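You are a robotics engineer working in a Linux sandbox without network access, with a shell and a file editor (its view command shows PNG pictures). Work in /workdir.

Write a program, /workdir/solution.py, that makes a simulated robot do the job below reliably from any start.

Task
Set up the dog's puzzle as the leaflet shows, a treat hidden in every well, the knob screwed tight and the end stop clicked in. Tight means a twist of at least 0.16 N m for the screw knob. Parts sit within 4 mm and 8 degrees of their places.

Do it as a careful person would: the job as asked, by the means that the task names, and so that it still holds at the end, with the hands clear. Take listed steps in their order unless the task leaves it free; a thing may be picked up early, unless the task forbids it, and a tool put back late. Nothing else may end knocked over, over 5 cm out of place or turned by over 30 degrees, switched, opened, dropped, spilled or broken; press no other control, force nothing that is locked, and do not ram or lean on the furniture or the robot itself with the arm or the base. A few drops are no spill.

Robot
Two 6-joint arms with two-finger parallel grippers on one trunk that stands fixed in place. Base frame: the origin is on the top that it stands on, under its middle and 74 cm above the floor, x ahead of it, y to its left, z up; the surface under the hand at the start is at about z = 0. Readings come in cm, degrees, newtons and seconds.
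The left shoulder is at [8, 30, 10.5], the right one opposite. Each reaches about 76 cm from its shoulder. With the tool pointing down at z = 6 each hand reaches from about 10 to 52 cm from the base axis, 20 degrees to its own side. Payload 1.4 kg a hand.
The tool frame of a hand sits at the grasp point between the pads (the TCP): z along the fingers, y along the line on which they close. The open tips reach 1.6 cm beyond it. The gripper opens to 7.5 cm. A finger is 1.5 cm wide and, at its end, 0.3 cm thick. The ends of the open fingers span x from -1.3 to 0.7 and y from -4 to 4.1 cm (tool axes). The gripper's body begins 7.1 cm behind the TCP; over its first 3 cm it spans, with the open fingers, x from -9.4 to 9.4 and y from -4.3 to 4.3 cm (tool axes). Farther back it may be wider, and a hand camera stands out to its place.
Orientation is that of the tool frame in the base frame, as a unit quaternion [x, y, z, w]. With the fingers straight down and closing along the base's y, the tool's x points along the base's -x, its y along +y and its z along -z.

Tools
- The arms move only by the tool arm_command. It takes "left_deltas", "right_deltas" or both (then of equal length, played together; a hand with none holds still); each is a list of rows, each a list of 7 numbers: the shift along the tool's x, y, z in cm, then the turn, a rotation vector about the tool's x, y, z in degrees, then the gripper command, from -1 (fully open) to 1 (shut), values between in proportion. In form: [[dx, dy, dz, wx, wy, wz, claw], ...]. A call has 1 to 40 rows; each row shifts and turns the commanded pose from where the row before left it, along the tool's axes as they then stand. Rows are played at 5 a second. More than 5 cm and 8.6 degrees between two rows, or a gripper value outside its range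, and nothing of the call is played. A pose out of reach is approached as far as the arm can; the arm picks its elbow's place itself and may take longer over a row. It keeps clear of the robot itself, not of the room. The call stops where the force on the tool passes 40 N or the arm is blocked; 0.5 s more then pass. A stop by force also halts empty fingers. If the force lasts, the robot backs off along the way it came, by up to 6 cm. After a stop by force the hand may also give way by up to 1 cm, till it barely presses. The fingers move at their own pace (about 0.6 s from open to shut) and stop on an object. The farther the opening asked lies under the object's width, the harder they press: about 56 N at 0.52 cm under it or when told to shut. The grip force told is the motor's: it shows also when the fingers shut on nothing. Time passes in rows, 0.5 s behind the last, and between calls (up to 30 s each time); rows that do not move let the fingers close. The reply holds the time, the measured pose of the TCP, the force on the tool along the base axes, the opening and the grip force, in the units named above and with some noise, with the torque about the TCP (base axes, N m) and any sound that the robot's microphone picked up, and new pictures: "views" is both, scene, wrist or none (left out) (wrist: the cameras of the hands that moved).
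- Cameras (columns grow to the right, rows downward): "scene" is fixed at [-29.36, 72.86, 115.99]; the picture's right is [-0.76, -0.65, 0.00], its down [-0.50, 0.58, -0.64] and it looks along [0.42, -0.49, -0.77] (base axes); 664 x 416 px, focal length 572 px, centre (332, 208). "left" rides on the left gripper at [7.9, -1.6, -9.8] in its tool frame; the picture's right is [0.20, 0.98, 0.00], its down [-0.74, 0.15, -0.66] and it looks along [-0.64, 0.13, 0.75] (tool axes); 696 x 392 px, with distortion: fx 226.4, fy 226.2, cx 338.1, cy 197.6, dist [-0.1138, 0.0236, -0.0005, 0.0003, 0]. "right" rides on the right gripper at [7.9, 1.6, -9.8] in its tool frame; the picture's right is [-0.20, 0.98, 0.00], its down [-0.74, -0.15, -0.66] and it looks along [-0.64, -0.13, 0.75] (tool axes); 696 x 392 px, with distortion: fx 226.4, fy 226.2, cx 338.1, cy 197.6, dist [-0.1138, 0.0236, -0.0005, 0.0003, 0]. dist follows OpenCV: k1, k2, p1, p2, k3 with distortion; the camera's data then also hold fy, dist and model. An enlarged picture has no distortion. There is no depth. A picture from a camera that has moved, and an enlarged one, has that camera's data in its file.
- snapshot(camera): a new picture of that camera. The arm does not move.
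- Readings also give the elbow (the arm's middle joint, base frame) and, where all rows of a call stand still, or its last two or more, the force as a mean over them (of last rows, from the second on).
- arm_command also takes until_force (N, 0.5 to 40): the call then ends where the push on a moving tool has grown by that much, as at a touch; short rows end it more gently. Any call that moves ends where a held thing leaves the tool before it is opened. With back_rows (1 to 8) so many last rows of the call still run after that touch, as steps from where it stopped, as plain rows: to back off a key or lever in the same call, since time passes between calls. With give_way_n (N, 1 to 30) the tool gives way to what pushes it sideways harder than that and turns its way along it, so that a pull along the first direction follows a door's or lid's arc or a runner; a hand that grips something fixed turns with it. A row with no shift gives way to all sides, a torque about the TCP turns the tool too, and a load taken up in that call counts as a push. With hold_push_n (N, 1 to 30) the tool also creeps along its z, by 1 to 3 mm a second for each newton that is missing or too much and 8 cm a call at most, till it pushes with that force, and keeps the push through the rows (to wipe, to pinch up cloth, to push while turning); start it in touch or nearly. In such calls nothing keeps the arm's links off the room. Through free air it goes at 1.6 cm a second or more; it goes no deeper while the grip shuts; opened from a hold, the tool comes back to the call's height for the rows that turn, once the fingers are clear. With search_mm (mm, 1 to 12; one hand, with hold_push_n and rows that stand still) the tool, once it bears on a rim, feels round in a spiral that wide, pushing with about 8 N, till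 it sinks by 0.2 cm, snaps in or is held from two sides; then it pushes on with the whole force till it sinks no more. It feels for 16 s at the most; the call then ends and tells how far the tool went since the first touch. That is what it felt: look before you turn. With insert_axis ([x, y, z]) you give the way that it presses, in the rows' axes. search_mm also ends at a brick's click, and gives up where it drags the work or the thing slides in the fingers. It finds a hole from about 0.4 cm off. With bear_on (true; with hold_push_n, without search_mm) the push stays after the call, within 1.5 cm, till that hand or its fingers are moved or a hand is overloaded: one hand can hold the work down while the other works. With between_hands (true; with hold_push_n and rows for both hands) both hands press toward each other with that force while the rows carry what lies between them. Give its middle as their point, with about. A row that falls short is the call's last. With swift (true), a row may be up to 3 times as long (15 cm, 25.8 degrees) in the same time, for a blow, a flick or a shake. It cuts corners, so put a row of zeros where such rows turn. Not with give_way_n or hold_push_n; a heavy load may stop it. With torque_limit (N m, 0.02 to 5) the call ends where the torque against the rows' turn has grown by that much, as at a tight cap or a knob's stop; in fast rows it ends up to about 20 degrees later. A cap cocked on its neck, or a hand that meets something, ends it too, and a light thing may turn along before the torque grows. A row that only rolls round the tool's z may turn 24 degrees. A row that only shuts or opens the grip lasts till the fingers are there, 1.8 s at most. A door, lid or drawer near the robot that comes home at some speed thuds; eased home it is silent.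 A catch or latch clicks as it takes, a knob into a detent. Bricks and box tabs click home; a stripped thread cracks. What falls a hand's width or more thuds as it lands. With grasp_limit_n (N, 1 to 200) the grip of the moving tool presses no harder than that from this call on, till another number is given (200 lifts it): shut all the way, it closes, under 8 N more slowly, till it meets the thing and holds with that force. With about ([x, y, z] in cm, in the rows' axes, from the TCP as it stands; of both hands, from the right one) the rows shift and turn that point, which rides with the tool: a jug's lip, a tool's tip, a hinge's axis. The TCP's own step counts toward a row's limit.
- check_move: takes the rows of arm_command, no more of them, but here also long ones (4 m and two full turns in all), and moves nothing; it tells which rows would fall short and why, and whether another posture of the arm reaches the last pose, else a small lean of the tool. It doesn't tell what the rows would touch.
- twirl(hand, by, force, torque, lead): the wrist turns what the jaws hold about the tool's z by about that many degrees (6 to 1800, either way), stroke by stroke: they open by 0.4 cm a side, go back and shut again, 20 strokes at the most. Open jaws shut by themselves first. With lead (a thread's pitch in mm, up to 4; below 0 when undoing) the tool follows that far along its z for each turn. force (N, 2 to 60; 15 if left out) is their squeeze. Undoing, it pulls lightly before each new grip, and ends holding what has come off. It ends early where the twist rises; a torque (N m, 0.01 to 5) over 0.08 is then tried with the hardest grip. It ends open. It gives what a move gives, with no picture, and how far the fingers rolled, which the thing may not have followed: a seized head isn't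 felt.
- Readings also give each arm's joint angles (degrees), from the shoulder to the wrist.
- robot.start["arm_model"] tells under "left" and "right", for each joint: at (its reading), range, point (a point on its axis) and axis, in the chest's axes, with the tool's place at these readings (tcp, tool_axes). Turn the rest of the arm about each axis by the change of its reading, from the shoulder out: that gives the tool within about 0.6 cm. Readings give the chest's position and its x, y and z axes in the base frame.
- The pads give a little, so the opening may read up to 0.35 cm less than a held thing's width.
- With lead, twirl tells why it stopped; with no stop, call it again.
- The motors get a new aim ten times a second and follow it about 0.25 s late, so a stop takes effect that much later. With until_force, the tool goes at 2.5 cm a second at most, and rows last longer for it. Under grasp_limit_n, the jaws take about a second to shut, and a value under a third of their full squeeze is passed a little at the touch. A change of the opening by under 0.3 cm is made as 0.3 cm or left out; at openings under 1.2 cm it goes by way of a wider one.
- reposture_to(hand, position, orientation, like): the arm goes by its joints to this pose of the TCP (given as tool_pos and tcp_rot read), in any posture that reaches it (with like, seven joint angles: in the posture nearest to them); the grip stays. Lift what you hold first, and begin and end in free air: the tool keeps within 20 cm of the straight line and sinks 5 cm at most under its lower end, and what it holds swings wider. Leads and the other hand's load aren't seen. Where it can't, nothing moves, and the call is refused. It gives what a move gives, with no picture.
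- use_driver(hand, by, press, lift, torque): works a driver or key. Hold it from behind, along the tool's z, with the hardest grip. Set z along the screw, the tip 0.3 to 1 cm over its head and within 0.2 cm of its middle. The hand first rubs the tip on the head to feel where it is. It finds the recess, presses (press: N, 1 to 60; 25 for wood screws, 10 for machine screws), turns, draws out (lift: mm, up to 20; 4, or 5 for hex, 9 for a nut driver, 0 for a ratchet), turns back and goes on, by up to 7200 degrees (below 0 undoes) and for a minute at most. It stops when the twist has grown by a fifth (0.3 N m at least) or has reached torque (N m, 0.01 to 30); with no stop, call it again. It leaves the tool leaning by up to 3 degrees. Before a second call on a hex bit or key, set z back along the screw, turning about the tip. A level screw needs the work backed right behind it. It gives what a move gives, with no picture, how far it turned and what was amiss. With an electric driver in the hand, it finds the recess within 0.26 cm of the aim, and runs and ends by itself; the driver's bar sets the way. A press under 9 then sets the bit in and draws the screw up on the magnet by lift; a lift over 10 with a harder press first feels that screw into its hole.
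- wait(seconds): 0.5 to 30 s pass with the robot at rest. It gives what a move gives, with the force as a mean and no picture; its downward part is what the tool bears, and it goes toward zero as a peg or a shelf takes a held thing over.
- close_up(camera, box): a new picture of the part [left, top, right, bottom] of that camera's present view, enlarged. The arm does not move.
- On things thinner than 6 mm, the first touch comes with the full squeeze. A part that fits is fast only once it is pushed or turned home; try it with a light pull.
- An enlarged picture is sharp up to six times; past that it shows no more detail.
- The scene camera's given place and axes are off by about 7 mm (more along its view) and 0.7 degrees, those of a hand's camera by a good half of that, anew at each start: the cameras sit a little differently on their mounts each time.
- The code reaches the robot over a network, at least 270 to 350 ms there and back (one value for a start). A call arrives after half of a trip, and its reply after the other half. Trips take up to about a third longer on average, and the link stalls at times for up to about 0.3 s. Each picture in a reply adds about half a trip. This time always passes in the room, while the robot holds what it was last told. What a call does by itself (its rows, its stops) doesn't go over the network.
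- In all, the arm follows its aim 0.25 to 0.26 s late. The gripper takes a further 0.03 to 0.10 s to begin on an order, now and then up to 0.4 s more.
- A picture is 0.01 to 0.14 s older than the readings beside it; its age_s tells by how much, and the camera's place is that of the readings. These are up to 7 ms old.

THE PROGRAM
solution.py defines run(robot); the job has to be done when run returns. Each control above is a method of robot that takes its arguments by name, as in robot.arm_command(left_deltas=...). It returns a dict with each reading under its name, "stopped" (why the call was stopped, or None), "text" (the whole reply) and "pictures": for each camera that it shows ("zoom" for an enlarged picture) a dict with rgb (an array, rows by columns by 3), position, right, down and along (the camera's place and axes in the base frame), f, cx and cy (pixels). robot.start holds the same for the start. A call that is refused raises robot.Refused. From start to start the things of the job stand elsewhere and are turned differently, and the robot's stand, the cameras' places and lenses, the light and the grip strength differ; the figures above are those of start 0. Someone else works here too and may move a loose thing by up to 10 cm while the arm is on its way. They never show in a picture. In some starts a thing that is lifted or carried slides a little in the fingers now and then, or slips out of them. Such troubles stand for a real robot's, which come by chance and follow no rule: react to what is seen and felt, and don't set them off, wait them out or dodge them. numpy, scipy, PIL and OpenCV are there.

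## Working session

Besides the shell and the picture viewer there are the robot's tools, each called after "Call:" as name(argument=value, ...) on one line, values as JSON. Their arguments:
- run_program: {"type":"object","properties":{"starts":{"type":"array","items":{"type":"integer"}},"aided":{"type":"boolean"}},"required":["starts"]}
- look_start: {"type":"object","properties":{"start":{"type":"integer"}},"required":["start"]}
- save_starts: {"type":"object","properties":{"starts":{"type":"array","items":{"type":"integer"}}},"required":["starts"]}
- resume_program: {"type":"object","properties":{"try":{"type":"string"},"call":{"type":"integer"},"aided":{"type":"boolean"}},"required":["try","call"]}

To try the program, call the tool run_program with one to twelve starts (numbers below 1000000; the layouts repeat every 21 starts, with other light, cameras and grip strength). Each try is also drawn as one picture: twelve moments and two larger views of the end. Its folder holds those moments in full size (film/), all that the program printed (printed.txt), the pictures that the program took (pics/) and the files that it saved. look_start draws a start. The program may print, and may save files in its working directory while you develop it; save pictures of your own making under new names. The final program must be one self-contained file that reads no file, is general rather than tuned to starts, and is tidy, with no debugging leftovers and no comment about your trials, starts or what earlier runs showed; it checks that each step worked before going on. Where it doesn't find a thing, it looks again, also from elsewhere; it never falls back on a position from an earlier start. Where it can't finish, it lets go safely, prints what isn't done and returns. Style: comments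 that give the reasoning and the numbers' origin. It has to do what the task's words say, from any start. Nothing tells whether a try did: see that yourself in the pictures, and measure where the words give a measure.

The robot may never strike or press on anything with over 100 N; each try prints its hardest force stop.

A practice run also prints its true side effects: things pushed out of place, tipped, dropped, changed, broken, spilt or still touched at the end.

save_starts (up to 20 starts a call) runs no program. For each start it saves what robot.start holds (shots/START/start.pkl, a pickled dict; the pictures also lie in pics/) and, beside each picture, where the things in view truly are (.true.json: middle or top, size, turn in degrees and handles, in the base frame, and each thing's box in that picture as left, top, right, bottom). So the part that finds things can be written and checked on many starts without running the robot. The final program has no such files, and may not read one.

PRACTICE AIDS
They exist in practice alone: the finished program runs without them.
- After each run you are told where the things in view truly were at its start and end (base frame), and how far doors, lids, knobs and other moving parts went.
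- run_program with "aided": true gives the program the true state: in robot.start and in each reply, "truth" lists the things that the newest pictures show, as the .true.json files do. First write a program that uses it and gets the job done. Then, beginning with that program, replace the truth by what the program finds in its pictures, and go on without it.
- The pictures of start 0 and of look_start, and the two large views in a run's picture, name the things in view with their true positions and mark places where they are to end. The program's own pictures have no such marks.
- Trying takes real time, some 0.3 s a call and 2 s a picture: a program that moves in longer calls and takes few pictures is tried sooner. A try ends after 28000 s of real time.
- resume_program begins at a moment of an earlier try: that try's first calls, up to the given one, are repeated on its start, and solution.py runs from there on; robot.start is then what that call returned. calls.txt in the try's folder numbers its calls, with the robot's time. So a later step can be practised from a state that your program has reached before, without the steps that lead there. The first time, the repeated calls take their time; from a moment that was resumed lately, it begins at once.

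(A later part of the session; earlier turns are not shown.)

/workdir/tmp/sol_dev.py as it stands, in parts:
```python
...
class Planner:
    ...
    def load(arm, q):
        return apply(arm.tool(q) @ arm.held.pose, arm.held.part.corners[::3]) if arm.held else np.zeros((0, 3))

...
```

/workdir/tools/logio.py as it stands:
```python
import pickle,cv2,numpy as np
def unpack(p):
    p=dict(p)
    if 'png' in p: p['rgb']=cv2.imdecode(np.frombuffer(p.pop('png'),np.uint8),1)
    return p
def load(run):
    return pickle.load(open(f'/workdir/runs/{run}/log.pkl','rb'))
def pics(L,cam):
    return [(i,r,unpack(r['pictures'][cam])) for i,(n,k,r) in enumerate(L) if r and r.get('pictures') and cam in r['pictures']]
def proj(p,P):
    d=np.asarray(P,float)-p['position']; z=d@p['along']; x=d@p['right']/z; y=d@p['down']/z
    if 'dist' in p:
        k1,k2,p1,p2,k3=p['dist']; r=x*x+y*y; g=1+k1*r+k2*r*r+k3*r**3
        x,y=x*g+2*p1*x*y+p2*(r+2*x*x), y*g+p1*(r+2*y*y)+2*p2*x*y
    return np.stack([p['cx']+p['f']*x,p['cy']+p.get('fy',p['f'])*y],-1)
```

Call:
run_program(starts=[4,13,7,9,8,0,3,12], aided=true)

```text
start 4: the program ran to its end; ended at 1265 s after 552 calls; force stops 0; side effects: none; picture: runs/019_start4/film.png
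truly, at the start (base frame, cm): dog puzzle board middle [22.4, -20.3, 3.9], turned -89.0 degrees; bone shaped treat middle [17.3, -45.4, 1.1], turned -2.0 degrees; bone shaped treat middle [17.3, -50.3, 1.1], turned 4.0 degrees; bone shaped treat middle [17.3, -55.2, 1.1], turned -4.0 degrees; bone shaped treat middle [17.3, -60.1, 1.1], turned -7.0 degrees; bone shaped treat middle [22.7, -45.4, 1.1], turned 9.0 degrees; bone shaped treat middle [22.7, -50.3, 1.1], turned 1.0 degrees; bone shaped treat middle [22.7, -55.2, 1.1], turned 3.0 degrees; bone shaped treat middle [22.7, -60.1, 1.1], turned 1.0 degrees; red stopper middle [-0.8, -45.2, 2.0], turned -44.0 degrees; green stopper middle [40.5, -37.5, 2.0], turned -32.0 degrees; yellow stopper middle [33.6, -71.4, 2.0], turned -141.0 degrees; blue slide middle [40.3, 0.9, 1.6], turned 156.0 degrees; orange slide middle [49.9, 12.5, 1.6], turned -59.0 degrees; spacer ring middle [42.0, -19.6, 2.3], turned -72.0 degrees; puzzle disc middle [17.1, 12.0, 1.4], turned 64.0 degrees
truly, at the end (base frame, cm): dog puzzle board middle [22.4, -20.3, 3.9], turned -89.0 degrees; bone shaped treat middle [19.9, -14.7, 1.9], turned 93.0 degrees; bone shaped treat middle [26.8, -10.6, 1.9], turned 91.0 degrees; red stopper middle [27.5, -23.2, 4.7], turned 65.0 degrees; green stopper middle [27.6, -29.6, 4.7], turned 23.0 degrees; yellow stopper middle [27.8, -35.9, 4.7], turned -104.0 degrees; blue slide middle [17.8, -24.3, 4.9], turned 91.0 degrees; orange slide middle [17.7, -29.7, 4.9], turned -89.0 degrees; spacer ring middle [22.2, -10.4, 3.6], turned -17.0 degrees; puzzle disc middle [22.2, -10.5, 5.2], turned -88.0 degrees; locking peg middle [25.0, -15.2, 4.5], turned -19.0 degrees; screw knob middle [22.2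, -10.5, 7.7], turned -179.0 degrees; end stop middle [17.8, -34.6, 4.2], turned -125.0 degrees; biscuit tray middle [20.0, -52.7, 0.5], turned -90.0 degrees
The puzzle is set up.

start 13: the program ran to its end; ended at 521 s after 236 calls; force stops 0; side effects: none; picture: runs/019_start13/film.png
truly, at the start (base frame, cm): dog puzzle board middle [23.0, -1.6, 3.9], turned -84.0 degrees; bone shaped treat middle [15.4, -34.2, 1.1], turned 7.0 degrees; bone shaped treat middle [16.1, -39.0, 1.1], turned 13.0 degrees; bone shaped treat middle [16.9, -43.8, 1.1], turned 5.0 degrees; bone shaped treat middle [17.7, -48.7, 1.1], turned 1.0 degrees; bone shaped treat middle [20.7, -33.3, 1.1], turned 17.0 degrees; bone shaped treat middle [21.5, -38.2, 1.1], turned 10.0 degrees; bone shaped treat middle [22.2, -43.0, 1.1], turned 12.0 degrees; bone shaped treat middle [23.0, -47.8, 1.1], turned 10.0 degrees; red stopper middle [41.5, -20.8, 2.0], turned -9.0 degrees; yellow stopper middle [40.0, -13.5, 2.0], turned -97.0 degrees; blue slide middle [42.4, 30.0, 1.6], turned -93.0 degrees; orange slide middle [42.1, 20.1, 1.6], turned -10.0 degrees; spacer ring middle [44.3, -6.2, 2.3], turned -85.0 degrees; puzzle disc middle [23.6, 34.8, 1.4], turned 173.0 degrees; locking peg middle [54.6, 24.5, 2.3], turned -124.0 degrees
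truly, at the end (base frame, cm): dog puzzle board middle [23.0, -1.6, 3.9], turned -84.0 degrees; bone shaped treat middle [26.6, 8.7, 1.9], turned 93.0 degrees; bone shaped treat middle [28.4, -4.2, 1.9], turned 97.0 degrees; bone shaped treat middle [18.6, -6.4, 1.9], turned 96.0 degrees; bone shaped treat middle [29.0, -10.3, 1.9], turned 97.0 degrees; bone shaped treat middle [19.3, 12.3, 1.9], turned 99.0 degrees; bone shaped treat middle [19.9, 4.2, 1.9], turned 97.0 degrees; red stopper middle [41.5, -20.8, 2.0], turned -9.0 degrees; green stopper middle [39.5, -40.6, 2.0], turned 111.0 degrees; yellow stopper middle [40.0, -13.5, 2.0], turned -97.0 degrees; blue slide middle [42.4, 30.0, 1.6], turned -93.0 degrees; orange slide middle [42.1, 20.1, 1.6], turned -10.0 degrees; spacer ring middle [44.3, -6.2, 2.3], turned -85.0 degrees; puzzle disc middle [23.6, 34.8, 1.4], turned 173.0 degrees; locking peg middle [54.6, 24.5, 2.3], turned -124.0 degrees; screw knob middle [32.3, -27.7, 1.0], turned 49.0 degrees
Stopped at treat in well 8: no hand can take it to its place.
Not done: treat in well 8, red stopper, green stopper, yellow stopper, blue slide, orange slide, end stop, spacer ring, disc, screw knob, locking peg.

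start 7: the program ran to its end; ended at 655 s after 300 calls; force stops 0; side effects: none; picture: runs/019_start7/film.png
truly, at the start (base frame, cm): dog puzzle board middle [25.2, -11.2, 3.9], turned -87.0 degrees; bone shaped treat middle [17.8, -41.0, 1.1], turned -27.0 degrees; bone shaped treat middle [15.7, -45.5, 1.1], turned -21.0 degrees; bone shaped treat middle [13.6, -49.9, 1.1], turned -29.0 degrees; bone shaped treat middle [11.5, -54.3, 1.1], turned -33.0 degrees; bone shaped treat middle [22.7, -43.4, 1.1], turned -17.0 degrees; bone shaped treat middle [20.6, -47.8, 1.1], turned -24.0 degrees; bone shaped treat middle [18.5, -52.2, 1.1], turned -23.0 degrees; bone shaped treat middle [16.4, -56.6, 1.1], turned -24.0 degrees; red stopper middle [48.6, -46.9, 2.0], turned -177.0 degrees; green stopper middle [34.1, -43.2, 2.0], turned 47.0 degrees; yellow stopper middle [45.3, -55.1, 2.0], turned -143.0 degrees; blue slide middle [59.5, 17.0, 1.6], turned 78.0 degrees; orange slide middle [44.9, 2.9, 1.6], turned 96.0 degrees; spacer ring middle [41.2, -16.8, 2.3], turned -94.0 degrees; puzzle disc middle [26.5, 23.8, 1.4], turned -28.0 degrees
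truly, at the end (base frame, cm): dog puzzle board middle [25.2, -11.2, 3.9], turned -87.0 degrees; bone shaped treat middle [31.2, -26.8, 1.9], turned 95.0 degrees; bone shaped treat middle [29.2, -1.4, 1.9], turned 102.0 degrees; bone shaped treat middle [20.8, -15.6, 1.9], turned 93.0 degrees; bone shaped treat middle [22.1, 2.2, 1.9], turned 94.0 degrees; bone shaped treat middle [22.6, -5.7, 1.9], turned 93.0 degrees; bone shaped treat middle [30.8, -20.5, 1.9], turned 94.0 degrees; bone shaped treat middle [21.1, -21.1, 1.9], turned 94.0 degrees; red stopper middle [30.5, -14.0, 4.7], turned -121.0 degrees; green stopper middle [30.9, -20.3, 4.7], turned 86.0 degrees; yellow stopper middle [31.3, -26.6, 4.7], turned -95.0 degrees; blue slide middle [59.5, 17.0, 1.6], turned 78.0 degrees; orange slide middle [44.9, 2.9, 1.6], turned 96.0 degrees; spacer ring middle [41.2, -16.8, 2.3], turned -94.0 degrees; puzzle disc middle [26.5, 23.8, 1.4], turned -28.0 degrees; locking peg middle [53.4, 18.2, 2.3], turned -43.0 degrees
Stopped at blue slide: the arm doesn't reach that far.
Not done: blue slide, orange slide, end stop, spacer ring, disc, screw knob, locking peg.

start 9: the program ran to its end; ended at 1178 s after 534 calls; force stops 0; side effects: none; picture: runs/019_start9/film.png
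truly, at the start (base frame, cm): dog puzzle board middle [28.5, 25.0, 3.9], turned -86.0 degrees; bone shaped treat middle [22.6, 0.0, 1.1], turned -2.0 degrees; bone shaped treat middle [22.6, -4.9, 1.1], turned 3.0 degrees; bone shaped treat middle [22.5, -9.8, 1.1], turned -4.0 degrees; bone shaped treat middle [22.5, -14.7, 1.1], turned -8.0 degrees; bone shaped treat middle [28.0, -0.1, 1.1], turned 8.0 degrees; bone shaped treat middle [28.0, -5.0, 1.1], turned 1.0 degrees; bone shaped treat middle [27.9, -9.9, 1.1], turned 2.0 degrees; bone shaped treat middle [27.9, -14.8, 1.1], turned 1.0 degrees; red stopper middle [46.4, -5.3, 2.0], turned -122.0 degrees; green stopper middle [11.1, 3.9, 2.0], turned 26.0 degrees; yellow stopper middle [30.5, -24.7, 2.0], turned -71.0 degrees; blue slide middle [49.0, 52.3, 1.6], turned -80.0 degrees; orange slide middle [40.3, 51.0, 1.6], turned -56.0 degrees; spacer ring middle [43.4, 23.2, 2.3], turned -91.0 degrees; puzzle disc middle [19.9, 64.9, 1.4], turned -42.0 degrees
truly, at the end (base frame, cm): dog puzzle board middle [28.5, 25.0, 3.9], turned -86.0 degrees; red stopper middle [33.9, 22.4, 4.7], turned -98.0 degrees; green stopper middle [34.3, 16.2, 4.7], turned 78.0 degrees; yellow stopper middle [34.8, 9.8, 4.7], turned -30.0 degrees; blue slide middle [24.1, 20.8, 4.9], turned -86.0 degrees; orange slide middle [24.4, 15.4, 4.9], turned -86.0 degrees; puzzle disc middle [27.9, 34.9, 5.2], turned -84.0 degrees; locking peg middle [31.0, 30.4, 4.5], turned -52.0 degrees; screw knob middle [27.9, 34.8, 7.7], turned -69.0 degrees; end stop middle [24.7, 10.5, 4.2], turned -140.0 degrees; top frame middle [0.8, -84.0, 0.6], turned -90.0 degrees; birdfeeder roof middle [18.5, -86.5, 3.3], turned -90.0 degrees
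The puzzle is set up.

start 8: the program ran to its end; ended at 1344 s after 580 calls; force stops 0; side effects: none; picture: runs/019_start8/film.png
truly, at the start (base frame, cm): dog puzzle board middle [29.0, -13.8, 3.9], turned -93.0 degrees; bone shaped treat middle [20.1, -40.2, 1.1], turned 4.0 degrees; bone shaped treat middle [20.6, -45.0, 1.1], turned 9.0 degrees; bone shaped treat middle [21.1, -49.9, 1.1], turned 1.0 degrees; bone shaped treat middle [21.5, -54.8, 1.1], turned -2.0 degrees; bone shaped treat middle [25.5, -39.7, 1.1], turned 14.0 degrees; bone shaped treat middle [26.0, -44.5, 1.1], turned 6.0 degrees; bone shaped treat middle [26.4, -49.4, 1.1], turned 8.0 degrees; bone shaped treat middle [26.9, -54.3, 1.1], turned 7.0 degrees; red stopper middle [36.1, -67.0, 2.0], turned 134.0 degrees; green stopper middle [48.1, -49.6, 2.0], turned 98.0 degrees; yellow stopper middle [6.3, -44.4, 2.0], turned -7.0 degrees; blue slide middle [49.1, 14.8, 1.6], turned 6.0 degrees; orange slide middle [42.8, 24.1, 1.6], turned 10.0 degrees; spacer ring middle [44.1, -18.7, 2.3], turned -94.0 degrees; puzzle disc middle [21.6, 18.4, 1.4], turned -176.0 degrees
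truly, at the end (base frame, cm): dog puzzle board middle [29.0, -13.8, 3.9], turned -93.0 degrees; red stopper middle [34.1, -17.0, 4.7], turned -148.0 degrees; green stopper middle [33.7, -23.3, 4.7], turned 93.0 degrees; yellow stopper middle [33.3, -29.6, 4.7], turned 116.0 degrees; blue slide middle [24.0, -17.5, 4.9], turned -93.0 degrees; orange slide middle [23.8, -22.9, 4.9], turned -93.0 degrees; puzzle disc middle [29.5, -4.0, 5.2], turned -92.0 degrees; locking peg middle [32.1, -8.9, 4.5], turned 123.0 degrees; screw knob middle [29.5, -4.0, 7.7], turned 178.0 degrees; end stop middle [23.5, -27.8, 4.2], turned -80.0 degrees; biscuit tray middle [23.5, -47.2, 0.5], turned -85.0 degrees
The puzzle is set up.

start 0: the program ran to its end; ended at 1379 s after 595 calls; force stops 0; side effects: none; picture: runs/019_start0/film.png
truly, at the start (base frame, cm): dog puzzle board middle [29.1, 3.5, 3.9], turned -89.0 degrees; bone shaped treat middle [30.9, -21.6, 1.1], turned -15.0 degrees; bone shaped treat middle [29.8, -26.4, 1.1], turned -9.0 degrees; bone shaped treat middle [28.7, -31.1, 1.1], turned -17.0 degrees; bone shaped treat middle [27.6, -35.9, 1.1], turned -21.0 degrees; bone shaped treat middle [36.2, -22.8, 1.1], turned -5.0 degrees; bone shaped treat middle [35.1, -27.6, 1.1], turned -12.0 degrees; bone shaped treat middle [33.9, -32.4, 1.1], turned -11.0 degrees; bone shaped treat middle [32.8, -37.1, 1.1], turned -12.0 degrees; red stopper middle [4.3, -10.3, 2.0], turned 16.0 degrees; green stopper middle [42.9, -47.4, 2.0], turned -100.0 degrees; yellow stopper middle [45.5, -32.0, 2.0], turned -9.0 degrees; blue slide middle [54.2, 30.8, 1.6], turned 80.0 degrees; orange slide middle [46.7, 46.1, 1.6], turned 177.0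 degrees; spacer ring middle [46.4, -4.9, 2.3], turned -92.0 degrees; puzzle disc middle [22.9, 34.9, 1.4], turned 143.0 degrees
truly, at the end (base frame, cm): dog puzzle board middle [29.1, 3.5, 3.9], turned -90.0 degrees; red stopper middle [34.4, 0.6, 4.7], turned -37.0 degrees; green stopper middle [34.5, -5.8, 4.7], turned 36.0 degrees; yellow stopper middle [34.5, -12.0, 4.7], turned -8.0 degrees; blue slide middle [24.4, -0.5, 4.9], turned -90.0 degrees; orange slide middle [24.5, -5.9, 4.9], turned 90.0 degrees; puzzle disc middle [29.0, 13.3, 5.2], turned -89.0 degrees; locking peg middle [31.9, 8.6, 4.5], turned 119.0 degrees; screw knob middle [29.1, 13.3, 7.7], turned -35.0 degrees; end stop middle [24.6, -10.8, 4.2], turned 24.0 degrees; biscuit tray middle [31.9, -29.4, 0.5], turned -103.0 degrees
The puzzle is set up.

start 3: the program ran to its end; ended at 879 s after 413 calls; force stops 0; side effects: puzzle spacer is still touched; picture: runs/019_start3/film.png
truly, at the start (base frame, cm): dog puzzle board middle [28.5, -15.0, 3.9], turned -90.0 degrees; bone shaped treat middle [21.8, -40.6, 1.1], turned -2.0 degrees; bone shaped treat middle [21.8, -45.5, 1.1], turned 4.0 degrees; bone shaped treat middle [21.8, -50.4, 1.1], turned -4.0 degrees; bone shaped treat middle [21.8, -55.3, 1.1], turned -8.0 degrees; bone shaped treat middle [27.2, -40.6, 1.1], turned 8.0 degrees; bone shaped treat middle [27.2, -45.5, 1.1], turned 1.0 degrees; bone shaped treat middle [27.2, -50.4, 1.1], turned 3.0 degrees; bone shaped treat middle [27.2, -55.3, 1.1], turned 1.0 degrees; red stopper middle [44.5, -37.0, 2.0], turned 170.0 degrees; green stopper middle [46.8, -56.0, 2.0], turned 146.0 degrees; yellow stopper middle [8.3, -50.5,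 2.0], turned 53.0 degrees; blue slide middle [45.8, 0.5, 1.6], turned -88.0 degrees; orange slide middle [55.4, 18.7, 1.6], turned -87.0 degrees; spacer ring middle [43.7, -19.1, 2.3], turned -93.0 degrees; puzzle disc middle [22.5, 19.8, 1.4], turned -27.0 degrees
truly, at the end (base frame, cm): dog puzzle board middle [28.5, -15.0, 3.9], turned -90.0 degrees; bone shaped treat middle [33.0, -5.3, 1.9], turned 87.0 degrees; bone shaped treat middle [25.8, -9.4, 1.9], turned 89.0 degrees; bone shaped treat middle [26.0, -1.3, 1.9], turned 90.0 degrees; red stopper middle [33.6, -18.0, 4.7], turned -174.0 degrees; green stopper middle [33.8, -24.2, 4.7], turned -169.0 degrees; yellow stopper middle [33.6, -30.6, 4.7], turned 133.0 degrees; blue slide middle [23.9, -19.0, 4.9], turned -90.0 degrees; orange slide middle [23.9, -24.4, 4.9], turned 90.0 degrees; spacer ring middle [28.2, -5.1, 9.7], turned -50.0 degrees; puzzle disc middle [22.5, 19.8, 1.4], turned -27.0 degrees; locking peg middle [42.2, -30.7, 2.3], turned 77.0 degrees; screw knob middle [11.4, -9.5, 1.0], turned 117.0 degrees; end stop middle [23.8, -29.3, 4.2], turned 107.0 degrees; peg holder middle [44.0, -13.1, 1.2], turned -93.0 degrees; leaflet middle [61.9, -24.4, 13.3], turned -89.0 degrees
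Stopped at spacer ring: there is no room to put it down.
The hands are not folded away: there is no room to put it down.
Not done: spacer ring, disc, screw knob, locking peg.

start 12: the program ran to its end; ended at 2632 s after 1055 calls; force stops 1, the hardest at 40 N; side effects: none; picture: runs/019_start12/film.png
truly, at the start (base frame, cm): dog puzzle board middle [28.2, -15.7, 3.9], turned -91.0 degrees; bone shaped treat middle [21.8, -40.6, 1.1], turned -2.0 degrees; bone shaped treat middle [21.8, -45.5, 1.1], turned 4.0 degrees; bone shaped treat middle [21.8, -50.4, 1.1], turned -4.0 degrees; bone shaped treat middle [21.8, -55.3, 1.1], turned -8.0 degrees; bone shaped treat middle [27.2, -40.6, 1.1], turned 8.0 degrees; bone shaped treat middle [27.2, -45.5, 1.1], turned 1.0 degrees; bone shaped treat middle [27.2, -50.4, 1.1], turned 3.0 degrees; bone shaped treat middle [27.2, -55.3, 1.1], turned 1.0 degrees; red stopper middle [11.9, -17.7, 2.0], turned 173.0 degrees; green stopper middle [39.6, -61.4, 2.0], turned 27.0 degrees; yellow stopper middle [6.7, -49.6, 2.0], turned -27.0 degrees; blue slide middle [51.2, 16.1, 1.6], turned -80.0 degrees; orange slide middle [42.3, 23.0, 1.6], turned 97.0 degrees; spacer ring middle [45.8, -22.9, 2.3], turned -76.0 degrees; puzzle disc middle [24.5, 16.8, 1.4], turned 57.0 degrees
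truly, at the end (base frame, cm): dog puzzle board middle [28.3, -15.7, 3.9], turned -91.0 degrees; bone shaped treat middle [26.0, -1.8, 1.9], turned 86.0 degrees; bone shaped treat middle [33.1, -6.1, 1.9], turned 87.0 degrees; bone shaped treat middle [26.1, -9.8, 1.9], turned 91.0 degrees; red stopper middle [33.4, -18.9, 4.7], turned 163.0 degrees; green stopper middle [33.4, -25.1, 4.7], turned 81.0 degrees; yellow stopper middle [33.3, -31.5, 4.7], turned 63.0 degrees; blue slide middle [23.4, -19.6, 4.9], turned 89.0 degrees; orange slide middle [23.4, -25.0, 4.9], turned -91.0 degrees; spacer ring middle [45.8, -22.9, 2.3], turned -76.0 degrees; puzzle disc middle [24.5, 16.8, 1.4], turned 57.0 degrees; locking peg middle [41.5, -4.2, 2.3], turned -97.0 degrees; screw knob middle [36.6, -42.8, 1.0], turned -24.0 degrees; end stop middle [22.6, -52.2, 2.4], turned 21.0 degrees; biscuit tray middle [24.5, -48.0, 0.5], turned -90.0 degrees
Stopped at end stop: it isn't to be seen.
Not done: end stop, spacer ring, disc, screw knob, locking peg.
```

```bash
cd /workdir && for s in 13 7; do echo "=== $s"; awk '/GOAL/{n=NR} {a[NR]=$0} END{for(i=n;i<=NR;i++)print a[i]}' runs/019_start$s/dbg.txt | grep -v "update\|blend" | cut -c1-220 | head -50; done
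```

```text
=== 13
[180 408] GOAL treat in well 8
[180 408]   plan treat [ 14.9 -34.3   0.4] tilt 0 None None
[180 408] SETBACK no hand can take it to its place
[180 408]   recover right 2.26 None
[182 414]     grip (3.5,) gap 3.46 force 0.2
[183 415]   viewpoint [ 14.94 -34.31] right
[185 419]     see_board None
[185 419]   plan treat [ 15.  -34.3   0.4] tilt 0 None None
[185 419] SETBACK no hand can take it to its place
[185 419]   recover right 3.46 None
[187 423]     grip (4.46,) gap 4.45 force 0.0
[188 425]   viewpoint [ 15.03 -34.26] right
[190 429]     see_board None
[190 429]   plan treat [ 15.1 -34.3   0.4] tilt 0 None None
[190 429] SETBACK no hand can take it to its place
[190 429]   recover right 4.45 None
[192 432]     grip (5.45,) gap 5.46 force 0.0
[193 434]   viewpoint [ 15.05 -34.33] right
[195 440]   plan treat [ 15.  -34.3   0.4] tilt 0 None None
[195 440] SETBACK no hand can take it to its place
[195 440]   recover right 5.46 None
[197 444]     grip (6.46,) gap 6.45 force 0.2
[198 446]   viewpoint [ 15.04 -34.28] right
[200 450]     see_board None
[200 450]   plan treat [ 15.  -34.3   0.4] tilt 0 None None
[200 450] SETBACK no hand can take it to its place
[200 450]   recover right 6.45 None
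[202 454]     grip (7.45,) gap 7.46 force 0.0
[203 455]   viewpoint [ 15.04 -34.25] right
[205 459]     see_board None
[205 459]   plan treat [ 15.1 -34.3   0.4] tilt 0 None None
[205 459] SETBACK no hand can take it to its place
[205 459]   recover right 7.46 None
[207 462]     grip (8.46,) gap 7.46 force 0.1
[208 464]   viewpoint [ 15.09 -34.3 ] right
[210 470]   plan treat [ 15.  -34.3   0.4] tilt 0 None None
[210 470] SETBACK no hand can take it to its place
[210 470]   recover right 7.46 None
[212 474]     grip (8.46,) gap 7.46 force 0.1
[213 475]   viewpoint [ 14.98 -34.27] right
[215 479]     see_board None
[215 479]   plan treat [ 15.  -34.3   0.4] tilt 0 None None
[215 479] SETBACK no hand can take it to its place
[215 479]   recover right 7.46 None
[217 483]     grip (8.46,) gap 7.46 force 0.1
[218 484]   viewpoint [ 14.98 -34.29] right
[220 488]     see_board None
[220 488]   plan treat [ 15.1 -34.3   0.4] tilt 0 None None
[220 488] SETBACK no hand can take it to its place
[220 488]   recover right 7.46 None
=== 7
[266 592] GOAL blue slide
[266 592]   plan blue slide [59.  16.5 -0. ] tilt 0 ('left', 'cost 5.9 lean 22') (array([ 8. , -8.5]), 0)
[267 600] SETBACK the arm doesn't reach that far
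[267 600]   recover left 7.5 None
[269 603]     grip (4.6,) gap 4.6 force 0.1
[270 604]   plan blue slide [59.  16.5 -0. ] tilt 0 ('left', 'cost 5.9 lean 22') (array([ 8. , -8.5]), 0)
[270 604] SETBACK the arm doesn't reach that far
[270 604]   recover left 4.6 None
[272 608]     grip (4.6,) gap 4.6 force 0.0
[273 609]   plan blue slide [59.  16.5 -0. ] tilt 0 ('left', 'cost 5.9 lean 22') (array([ 8. , -8.5]), 0)
[273 609] SETBACK the arm doesn't reach that far
[273 609]   recover left 4.6 None
[275 613]     grip (4.6,) gap 4.6 force 0.1
[276 614]   plan blue slide [59.  16.5 -0. ] tilt 0 ('left', 'cost 5.9 lean 22') (array([ 8. , -8.5]), 0)
[276 614] SETBACK the arm doesn't reach that far
[276 614]   recover left 4.6 None
[278 618]     grip (4.6,) gap 4.6 force 0.0
[279 619]   plan blue slide [59.  16.5 -0. ] tilt 0 ('left', 'cost 5.9 lean 22') (array([ 8. , -8.5]), 0)
[279 619] SETBACK the arm doesn't reach that far
[279 619]   recover left 4.6 None
[281 623]     grip (4.6,) gap 4.6 force 0.1
[282 624]   plan blue slide [59.  16.5 -0. ] tilt 0 ('left', 'cost 5.9 lean 22') (array([ 8. , -8.5]), 0)
[282 624] SETBACK the arm doesn't reach that far
[282 624]   recover left 4.6 None
[284 628]     grip (4.6,) gap 4.6 force 0.0
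[285 629]   plan blue slide [59.  16.5 -0. ] tilt 0 ('left', 'cost 5.9 lean 22') (array([ 8. , -8.5]), 0)
[285 629] SETBACK the arm doesn't reach that far
[285 629]   recover left 4.6 None
[287 633]     grip (4.6,) gap 4.6 force 0.1
[288 634]   plan blue slide [59.  16.5 -0. ] tilt 0 ('left', 'cost 5.9 lean 22') (array([ 8. , -8.5]), 0)
[288 634] SETBACK the arm doesn't reach that far
[288 634]   recover left 4.6 None
[290 638]     grip (4.6,) gap 4.6 force 0.1
[291 639]   plan blue slide [59.  16.5 -0. ] tilt 0 ('left', 'cost 5.9 lean 22') (array([ 8. , -8.5]), 0)
[291 639] SETBACK the arm doesn't reach that far
[291 639]   recover left 4.6 None
[293 643]     grip (4.6,) gap 4.6 force 0.1
[294 644]   plan blue slide [59.  16.5 -0. ] tilt 0 ('left', 'cost 5.9 lean 22') (array([ 8. , -8.5]), 0)
[294 644] SETBACK the arm doesn't reach that far
[294 644]   recover left 4.6 None
[296 648]     grip (4.6,) gap 4.6 force 0.0
[297 649]   plan blue slide [59.  16.5 -0. ] tilt 0 ('left', 'cost 5.9 lean 22') (array([ 8. , -8.5]), 0)
[297 649] SETBACK the arm doesn't reach that far
[297 649]   recover left 4.6 None
[299 653]     grip (4.6,) gap 4.6 force 0.1
[300 655]   plan blue slide [59.  16.5 -0. ] tilt 0 ('left', 'cost 5.9 lean 22') (array([ 8. , -8.5]), 0)
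[300 655] SETBACK the arm doesn't reach that far
[300 655] SETBACK blue slide: the arm doesn't reach that far
[300 655] END cpu 68
```

```bash
cd /workdir && for s in 3; do echo "=== $s"; awk '/GOAL/{n=NR} {a[NR]=$0} END{for(i=n;i<=NR;i++)print a[i]}' runs/019_start$s/dbg.txt | grep -v "update\|align" | cut -c1-220 | head -70; done
```

```text
=== 3
[389 820] GOAL spacer ring
[389 820]   plan spacer ring [ 42.8 -19.4   2. ] tilt 0 ('right', 'cost 1.1 lean 0') None
[392 826]     measure #55 spacer ring 162/162 step [-0.08  0.02 -0.01  0.04  0.02 -0.  ] z 1.99 vs truth (array([-0.93, -0.3 , -0.06]), 0, 0)
[392 826]     blend [-0.  0. -0.  0.  0. -0.] surprise 0.0
[392 826]   plan spacer ring [ 42.8 -19.4   2. ] tilt 0 ('right', 'cost 0.6 lean -0') None
[397 836]     grip (0, 25) gap 3.1 force 26.2
[401 841]     measure #56 spacer ring 47/105 step [ -0.1    0.02   0.35  -0.09 -11.19   0.  ] z 9.72 vs truth (array([-0.75, -0.11,  0.36]), 0, 0)
[401 841] SETBACK it doesn't show in the fingers
[401 841]   recover right 3.1 spacer ring
[402 844] SETBACK there is no room to put it down
[402 844]   recover right 3.1 spacer ring
[403 846] SETBACK there is no room to put it down
[403 846]   recover right 3.1 spacer ring
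[404 850] SETBACK there is no room to put it down
[404 850]   recover right 3.1 spacer ring
[405 853] SETBACK there is no room to put it down
[405 853]   recover right 3.1 spacer ring
[406 856] SETBACK there is no room to put it down
[406 856]   recover right 3.1 spacer ring
[407 859] SETBACK there is no room to put it down
[407 859]   recover right 3.1 spacer ring
[408 862] SETBACK there is no room to put it down
[408 862]   recover right 3.1 spacer ring
[409 866] SETBACK there is no room to put it down
[409 866]   recover right 3.1 spacer ring
[410 869] SETBACK there is no room to put it down
[410 869]   recover right 3.1 spacer ring
[411 872] SETBACK there is no room to put it down
[411 872]   recover right 3.1 spacer ring
[412 876] SETBACK there is no room to put it down
[412 876] SETBACK spacer ring: there is no room to put it down
[412 876]   recover right 3.1 spacer ring
[413 879] SETBACK there is no room to put it down
[413 879] END cpu 106
```

```bash
cd /workdir && for s in 12; do echo "=== $s"; awk '/GOAL/{n=NR} {a[NR]=$0} END{for(i=n;i<=NR;i++)print a[i]}' runs/019_start$s/dbg.txt | grep -v "update\|align\|see_board" | cut -c1-220 | head -60; done
```

```text
=== 12
[372 796] GOAL end stop
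[372 796]   plan end stop [54.1  2.7  0. ] tilt 0 ('left', 'cost 7.8 lean 30') (array([11.,  5.]), 0)
[376 811]     measure #53 end stop 165/172 step [-0.15 -0.58 -0.07 -0.02  0.1   0.  ] z -0.07 vs truth None
[376 811]     blend [-0.02  0.04 -0.02 -0.    0.    0.  ] surprise 0.2
[376 811]   plan end stop [54.   2.2 -0. ] tilt 0 ('right', 'cost 7.0 lean 30') None
[381 834]     measure #54 end stop 169/169 step [-0.02  0.29  0.   -0.05  0.03  0.  ] z -0.01 vs truth None
[381 834]     blend [-0.01 -0.   -0.   -0.    0.   -0.  ] surprise 0.0
[381 834]   plan end stop [53.9  2.5 -0. ] tilt 0 ('right', 'cost 10.7 lean 30') None
[384 839]     measure #55 end stop 163/171 step [-0.07 -0.07 -0.02 -0.02  0.04 -0.  ] z -0.02 vs truth None
[384 839]     blend [-0.02 -0.01 -0.01 -0.    0.   -0.  ] surprise 0.0
[384 839]   plan end stop [53.8  2.4 -0. ] tilt 0 ('right', 'cost 7.1 lean 30') None
[387 844]     measure #56 end stop 168/168 step [ 0.08  0.08  0.01 -0.05 -0.01 -0.  ] z -0.00 vs truth None
[387 844]     blend [-0. -0. -0. -0. -0.  0.] surprise 0.0
[387 844]   plan end stop [53.9  2.5 -0. ] tilt 0 ('right', 'cost 10.7 lean 30') None
[390 849]     measure #57 end stop 168/174 step [ 0.03  0.01  0.02 -0.04  0.02 -0.  ] z 0.02 vs truth None
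[390 849]     blend [ 0.02  0.01  0.01 -0.    0.    0.  ] surprise 0.0
[390 849] SETBACK it won't stay put
[390 849]   recover right 3.5 None
[392 854]     grip (4.5,) gap 4.5 force 0.0
[393 855]   plan end stop [54.   2.5  0. ] tilt 0 ('left', 'cost 7.7 lean 30') (array([11.5,  0. ]), 0)
[398 873]     measure #58 end stop 165/172 step [ 0.43 -0.52  0.11  0.04  0.15  0.  ] z 0.12 vs truth None
[398 873]     blend [ 0.04 -0.08  0.03  0.    0.   -0.  ] surprise 0.6
[398 873]   plan end stop [54.4  1.9  0. ] tilt 0 ('right', 'cost 7.8 lean 30') None
[403 893]     measure #59 end stop 163/172 step [-0.55  0.54 -0.02 -0.04 -0.    0.  ] z 0.01 vs truth None
[403 893]     blend [ 0.01  0.01  0.   -0.   -0.    0.  ] surprise 0.0
[403 893]   plan end stop [53.9  2.5  0. ] tilt 0 ('right', 'cost 7.3 lean 30') None
[408 903]     grip (0, 45) gap 1.67 force 39.0
[412 912]     measure #60 end stop 121/138 step [-0.22 -0.13  0.05  0.39 -0.22 -0.01] z 5.51 vs truth None
[412 912]     blend [-0.1  -0.06 -0.05 -0.    0.07 -0.  ] surprise 3.0
[415 917]     sink to 2.40 got 3.09 off [0.17 0.01] F [-1.  1.  8.] gap 1.67
[419 923]     sink to 2.40 got 2.77 off [0.1  0.01] F [1. 1. 2.] gap 1.67
[419 923]     RIM end stop 3.3 missed 1 [-0.01  0.17] IN [-0.01  0.06]
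[420 925]     sink to 1.95 got 2.25 off [0.1  0.04] F [0. 0. 3.] gap 1.67
[421 926]     FOLLOW {'rest': 3, 'free': False} tool [14.46 -4.93  6.43] [-1.  2.  6.] 
[421 926]     press 14 F [-1.  2.  6.] moved [-0.12 -0.02 -0.19] None
[422 928]     FOLLOW {'rest': 3, 'free': False} tool [14.45 -4.93  6.43] [-1.  1.  6.] 
[422 928]     press 21 F [-1.  1.  6.] moved [-0.12 -0.02 -0.19] None
[423 929]     FOLLOW {'rest': 3, 'free': False} tool [14.45 -4.93  6.43] [-0.  1.  6.] 
[423 929]     press 27 F [-0.  1.  6.] moved [-0.12 -0.02 -0.19] None
[424 930]     FOLLOW {'rest': 3, 'free': False} tool [14.45 -4.93  6.43] [-1.  1.  6.] 
[424 930]     press 32 F [-1.  1.  6.] moved [-0.12 -0.02 -0.19] None
[425 931]     FOLLOW {'rest': 3, 'free': False} tool [14.45 -4.93  6.43] [-1.  1.  5.] 
[425 931]     press 36 F [-1.  1.  5.] moved [-0.12 -0.02 -0.19] None
[425 931] SETBACK it doesn't click
[425 931]   recover right 1.67 end stop
[428 938]     measure #61 end stop 106/141 step [-0.2  -0.12  0.12 -0.9   1.63 -0.  ] z 3.01 vs truth None
[428 938]     blend [-0.06 -0.04  0.02 -0.22  0.34  0.  ] surprise 4.1
[433 946]     sink to 0.05 got 2.54 off [4.55 1.97] F [1. 0. 1.] gap 1.67
[433 946]     release at [37.51 -9.97  2.54] [1. 0. 1.]
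[435 948]     grip (2.57,) gap 2.57 force 0.0
[436 950]   plan end stop [ 20.6 -51.3   5.4] tilt 23 ('right', 'cost 1.5 lean 7') (array([ 12.5, -55. ]), 0)
[439 954]     measure #62 end stop 30/122 step [0.75 0.08 0.18 4.22 3.19 8.02] z 5.67 vs truth None
[439 954] SETBACK it isn't what it seemed
[439 954]   recover right 3.56 None
[441 959]     grip (4.5600000000000005,) gap 4.59 force 0.0
[442 960]   plan end stop [ 22.6 -37.8   1. ] tilt 0 ('right', 'cost 1.5 lean 0') None
[445 965]     measure #63 end stop 44/143 step [-0.16 -0.14 -0.15 -0.02 -0.01  0.  ] z 0.80 vs truth None
[445 965] SETBACK it isn't what it seemed
[445 965]   recover right 3.47 None
[447 969]     grip (4.470000000000001,) gap 4.5 force 0.1
```

```bash
cd /workdir && cat tmp/t6.py; PYTHONPATH=tmp:$PYTHONPATH python3 tmp/t6.py 019_start12 418 434 2>&1 | cut -c1-260; grep -h "press \|SAID.*snap\|tighten" runs/019_start{0,4,8,9,3}/dbg.txt | cut -c1-160
```

```text
import sys; sys.path[:0]=['/workdir/tools']
from dev import *
run,a,b=sys.argv[1],int(sys.argv[2]),int(sys.argv[3])
L=[x for x in load(run) if x[0]!='note']
for i,(n,k,r) in enumerate(L[:b+1]):
    if i>=a:
        arm='left' if 'left_deltas' in k else 'right' if 'right_deltas' in k else None
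        if arm: print(i,n,len(k[arm+'_deltas']),'pos',r[arm+'_tool_pos'],'F',r[arm+'_contact_force'],'gap',r[arm+'_finger_gap'],r[arm+'_grasp_force'],'j',r[arm+'_joint angles'],r['stopped'])
        else: print(i,n)
418 arm_command 2 pos [23.07, -30.34, 8.34] F [-0.7, 0.9, -2.3] gap 1.67 39.2 j [-10.0, -40.4, 0.0, 141.8, 54.6, 71.2, -41.1] None
419 arm_command 6 pos [23.13, -30.39, 7.31] F [0.6, 0.6, 1.5] gap 1.67 39.4 j [-10.0, -40.6, 0.0, 144.2, 52.1, 71.3, -41.0] None
420 arm_command 4 pos [23.21, -30.33, 6.77] F [0.1, 0.2, 2.8] gap 1.67 39.2 j [-9.9, -39.7, 0.0, 145.0, 51.0, 71.2, -41.1] None
421 arm_command 12 pos [23.09, -30.35, 6.58] F [-1.1, 1.7, 6.4] gap 1.67 39.9 j [-9.9, -39.8, 0.0, 145.4, 50.9, 71.3, -41.2] None
422 arm_command 7 pos [23.09, -30.35, 6.58] F [-1.2, 0.7, 5.6] gap 1.67 39.6 j [-9.9, -39.8, 0.0, 145.4, 50.9, 71.2, -41.2] None
423 arm_command 6 pos [23.09, -30.35, 6.58] F [-0.2, 1.0, 5.6] gap 1.67 39.5 j [-9.9, -39.8, 0.0, 145.4, 50.9, 71.2, -41.2] None
424 arm_command 6 pos [23.09, -30.35, 6.58] F [-0.6, 1.3, 6.1] gap 1.67 39.9 j [-9.9, -39.8, 0.0, 145.4, 50.9, 71.2, -41.2] None
425 arm_command 5 pos [23.09, -30.35, 6.58] F [-0.8, 0.8, 5.0] gap 1.67 39.0 j [-9.9, -39.8, 0.0, 145.4, 50.9, 71.2, -41.2] None
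426 arm_command 7 pos [27.83, -30.62, 16.86] F [0.5, 1.9, -3.2] gap 1.67 39.4 j [-15.0, -45.5, 0.0, 132.9, 49.0, 62.6, -42.5] None
427 arm_command 20 pos [15.58, -52.82, 7.77] F [-0.8, -0.2, 1.0] gap 1.67 39.1 j [-73.9, -44.0, 0.0, 155.8, 16.7, 76.7, -12.5] None
428 close_up
429 arm_command 4 pos [15.69, -52.8, 7.68] F [-0.7, -1.4, 1.6] gap 1.67 39.0 j [-73.6, -43.9, 0.0, 156.0, 16.4, 76.9, -12.3] None
430 arm_command 4 pos [15.61, -52.75, 7.57] F [0.7, -1.0, 1.6] gap 1.67 39.5 j [-73.5, -44.1, 0.0, 156.2, 16.4, 77.4, -11.9] None
431 arm_command 4 pos [15.46, -52.79, 7.65] F [-0.1, -1.5, 0.7] gap 1.67 39.0 j [-73.4, -44.6, 0.0, 156.4, 16.4, 77.9, -12.6] None
432 arm_command 4 pos [15.12, -52.78, 7.5] F [2.8, 0.0, 0.5] gap 1.67 39.9 j [-73.8, -44.4, 0.0, 156.4, 16.8, 78.3, -13.0] None
433 arm_command 16 pos [15.59, -52.42, 7.36] F [0.8, 0.0, 1.2] gap 1.67 39.2 j [-73.1, -44.3, 0.0, 156.3, 17.3, 77.9, -11.6] None
434 arm_command 3 pos [18.79, -51.02, 9.95] F [-1.7, -0.7, -2.7] gap 1.67 39.7 j [-70.2, -43.9, 0.0, 150.9, 22.3, 72.2, -2.3] None
[227 524]     press 15 F [ 3. -2. 15.] moved [-0.07 -0.12 -0.15] None
[247 569]     press 15 F [ 1.  1. 16.] moved [ 0.03 -0.   -0.09] None
[269 606]     press 15 F [-1. -1. 14.] moved [ 0.    0.02 -0.06] None
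[361 804]     press 14 F [-1. -0. 15.] moved [-0.04  0.04 -0.1 ] None
[362 806]     SAID {'heard': 'snap'} 
[362 806]     press 21 F [-2. -0. 21.] moved [-0.09  0.1  -0.25] None
[567 1333]     tighten True twist 0.43 lag 2.5 gap 3.08
[210 480]     press 15 F [ 2.  2. 17.] moved [ 0.    0.01 -0.  ] None
[232 517]     press 15 F [ 0. -1. 16.] moved [ 0.01 -0.03  0.  ] None
[255 558]     press 15 F [-2.  1. 13.] moved [-0.05  0.04 -0.  ] None
[376 802]     press 14 F [ 0.  0. 14.] moved [-0.16 -0.   -0.18] None
[377 804]     SAID {'heard': 'snap'} 
[377 804]     press 21 F [-0. -1. 19.] moved [-0.21  0.04 -0.28] None
[524 1218]     tighten True twist 0.47 lag 2.8 gap 3.08
[229 512]     press 15 F [-1. -0. 16.] moved [-0.09 -0.04 -0.05] None
[250 550]     press 15 F [-1. -0. 14.] moved [-0.13 -0.02 -0.05] None
[270 590]     press 15 F [ 1. -1. 18.] moved [ 0.    0.02 -0.03] None
[398 854]     press 14 F [-0.  1. 16.] moved [ 0.02 -0.02 -0.05] None
[399 856]     SAID {'heard': 'snap'} 
[399 856]     press 21 F [-1. -0. 21.] moved [ 0.01 -0.05 -0.18] None
[548 1282]     tighten True twist 0.41 lag 2.9 gap 3.06
[229 520]     press 15 F [-2.  1. 17.] moved [-0.14  0.15 -0.1 ] None
[251 558]     press 15 F [ 1. -1. 15.] moved [ 0.   -0.02 -0.05] None
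[277 609]     press 15 F [ 2.  1. 15.] moved [-0.06 -0.25 -0.22] None
[360 753]     press 14 F [ 2. -2. 15.] moved [ 0.03  0.02 -0.1 ] None
[361 755]     SAID {'heard': 'snap'} 
[361 755]     press 21 F [-0.  1. 19.] moved [ 0.02  0.01 -0.25] None
[503 1128]     tighten True twist 0.5 lag 3.2 gap 3.08
[214 488]     press 15 F [ 3.  1. 18.] moved [-0.   -0.01 -0.03] None
[238 532]     press 15 F [-1. -1. 15.] moved [-0.1   0.03 -0.06] None
[259 572]     press 15 F [-3. -0. 13.] moved [-0.03 -0.05 -0.01] None
[355 768]     press 14 F [ 2.  1. 13.] moved [-0.08 -0.02 -0.05] None
[356 769]     press 21 F [ 2.  0. 12.] moved [-0.08 -0.02 -0.05] None
[357 770]     press 27 F [ 2.  0. 13.] moved [-0.08 -0.02 -0.05] None
[358 771]     press 32 F [ 1.  1. 14.] moved [-0.08 -0.02 -0.06] None
[359 772]     press 36 F [ 1. -0. 14.] moved [-0.08 -0.02 -0.06] None
[383 814]     press 14 F [ 1.  0. 16.] moved [ 0.    0.03 -0.08] None
[384 816]     SAID {'heard': 'snap'} 
[384 816]     press 21 F [ 0.  0. 21.] moved [-0.02  0.05 -0.19] None
```

View /workdir/runs/019_start3/dbg/056.jpg

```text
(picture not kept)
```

```bash
cd /workdir && cat > tmp/t21.py <<'EOF'
import sys; sys.path[:0]=['/workdir/tools']
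from dev import *
run,a,b=sys.argv[1],int(sys.argv[2]),int(sys.argv[3])
L=[x for x in load(run) if x[0]!='note']
for i,(n,k,r) in enumerate(L[:b+1]):
    if i>=a:
        print(i,n,{x:(np.round(v,2).tolist() if 'deltas' in x else v) for x,v in k.items()})
        print('   ',[l for l in r['text'].split('\n') if not l.startswith(('left','chest','right'))])
EOF
python3 tmp/t21.py 019_start12 421 423 | cut -c1-900; python3 tmp/t21.py 019_start3 355 357 | cut -c1-900;  grep -c "out of reach" runs/019_*/dbg.txt; grep  "SAID" runs/019_start12/dbg.txt | cut -c1-330 | head -20
```

```text
421 arm_command {'right_deltas': [[0.47, 0.21, 0.1, -0.09, 0.8, 0.29, 1.0], [0.75, 0.42, 0.17, -1.46, 2.07, 0.26, 1.0], [0.39, 0.21, 0.04, -0.47, 0.91, 0.26, 1.0], [0.39, 0.21, 0.04, -0.48, 0.91, 0.26, 1.0], [0.38, 0.21, 0.04, -0.48, 0.91, 0.25, 1.0], [0.38, 0.21, 0.04, -0.48, 0.91, 0.25, 1.0], [0.38, 0.21, 0.04, -0.48, 0.91, 0.24, 1.0], [0.38, 0.21, 0.04, -0.49, 0.91, 0.24, 1.0], [0.38, 0.21, 0.04, -0.49, 0.91, 0.24, 1.0], [0.0, 0.0, 0.0, 0.0, 0.0, 0.0, 1.0], [0.0, 0.0, 0.0, 0.0, 0.0, 0.0, 1.0], [0.0, 0.0, 0.0, 0.0, 0.0, 0.0, 1.0]]}
    ['time: 926.5', 'stops so far: 1, the hardest at 40 N']
422 arm_command {'right_deltas': [[0.79, 0.41, 0.24, -0.97, 1.89, 0.47, 1.0], [0.37, 0.21, 0.06, -0.35, 0.83, 0.61, 1.0], [0.37, 0.19, 0.06, -0.35, 0.84, 0.31, 1.0], [0.37, 0.19, 0.06, -0.35, 0.84, 0.31, 1.0], [0.0, 0.0, 0.0, 0.0, 0.0, 0.0, 1.0], [0.0, 0.0, 0.0, 0.0, 0.0, 0.0, 1.0], [0.0, 0.0, 0.0, 0.0, 0.0, 0.0, 1.0]]}
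    ['time: 927.8', 'stops so far: 1, the hardest at 40 N']
423 arm_command {'right_deltas': [[0.81, 0.43, 0.23, -0.98, 1.98, 0.61, 1.0], [0.4, 0.15, 0.06, -0.37, 0.91, -0.3, 1.0], [0.4, 0.19, 0.06, -0.38, 0.9, 0.18, 1.0], [0.0, 0.0, 0.0, 0.0, 0.0, 0.0, 1.0], [0.0, 0.0, 0.0, 0.0, 0.0, 0.0, 1.0], [0.0, 0.0, 0.0, 0.0, 0.0, 0.0, 1.0]]}
    ['time: 928.8', 'stops so far: 1, the hardest at 40 N']
355 arm_command {'right_deltas': [[0.63, -0.03, 0.37, 0.09, 1.66, 0.18, 1.0], [0.68, -0.31, 0.05, 0.83, 1.6, -0.67, 1.0], [0.44, -0.08, 0.1, 0.22, 1.04, -0.16, 1.0], [0.43, -0.08, 0.1, 0.22, 1.04, -0.16, 1.0], [0.0, 0.0, 0.0, 0.0, 0.0, 0.0, 1.0], [0.0, 0.0, 0.0, 0.0, 0.0, 0.0, 1.0], [0.0, 0.0, 0.0, 0.0, 0.0, 0.0, 1.0]]}
    ['time: 768.0']
356 arm_command {'right_deltas': [[0.73, -0.08, 0.37, 0.37, 1.78, -0.42, 1.0], [0.32, 0.22, 0.16, -0.55, 0.69, 0.5, 1.0], [0.0, 0.0, 0.0, 0.0, 0.0, 0.0, 1.0], [0.0, 0.0, 0.0, 0.0, 0.0, 0.0, 1.0], [0.0, 0.0, 0.0, 0.0, 0.0, 0.0, 1.0]]}
    ['time: 769.1']
357 arm_command {'right_deltas': [[0.85, -0.3, 0.46, 0.85, 1.98, -0.62, 1.0], [0.0, 0.0, 0.0, 0.0, 0.0, 0.0, 1.0], [0.0, 0.0, 0.0, 0.0, 0.0, 0.0, 1.0], [0.0, 0.0, 0.0, 0.0, 0.0, 0.0, 1.0]]}
    ['time: 770.2']
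runs/019_start0/dbg.txt:0
runs/019_start12/dbg.txt:0
runs/019_start13/dbg.txt:0
runs/019_start3/dbg.txt:0
runs/019_start4/dbg.txt:0
runs/019_start7/dbg.txt:0
runs/019_start8/dbg.txt:0
runs/019_start9/dbg.txt:0
[343 744]     SAID {'stopped': 'stopped in row 5 (right hand): the force on the tool passed its limit at 40 N (the readings are from after the stop); the commanded pose is now the measured one', 'stopped in row 5 (right hand)': 'the force on the tool passed its limit at 40 N (the readings are from after the stop); the commanded 
```

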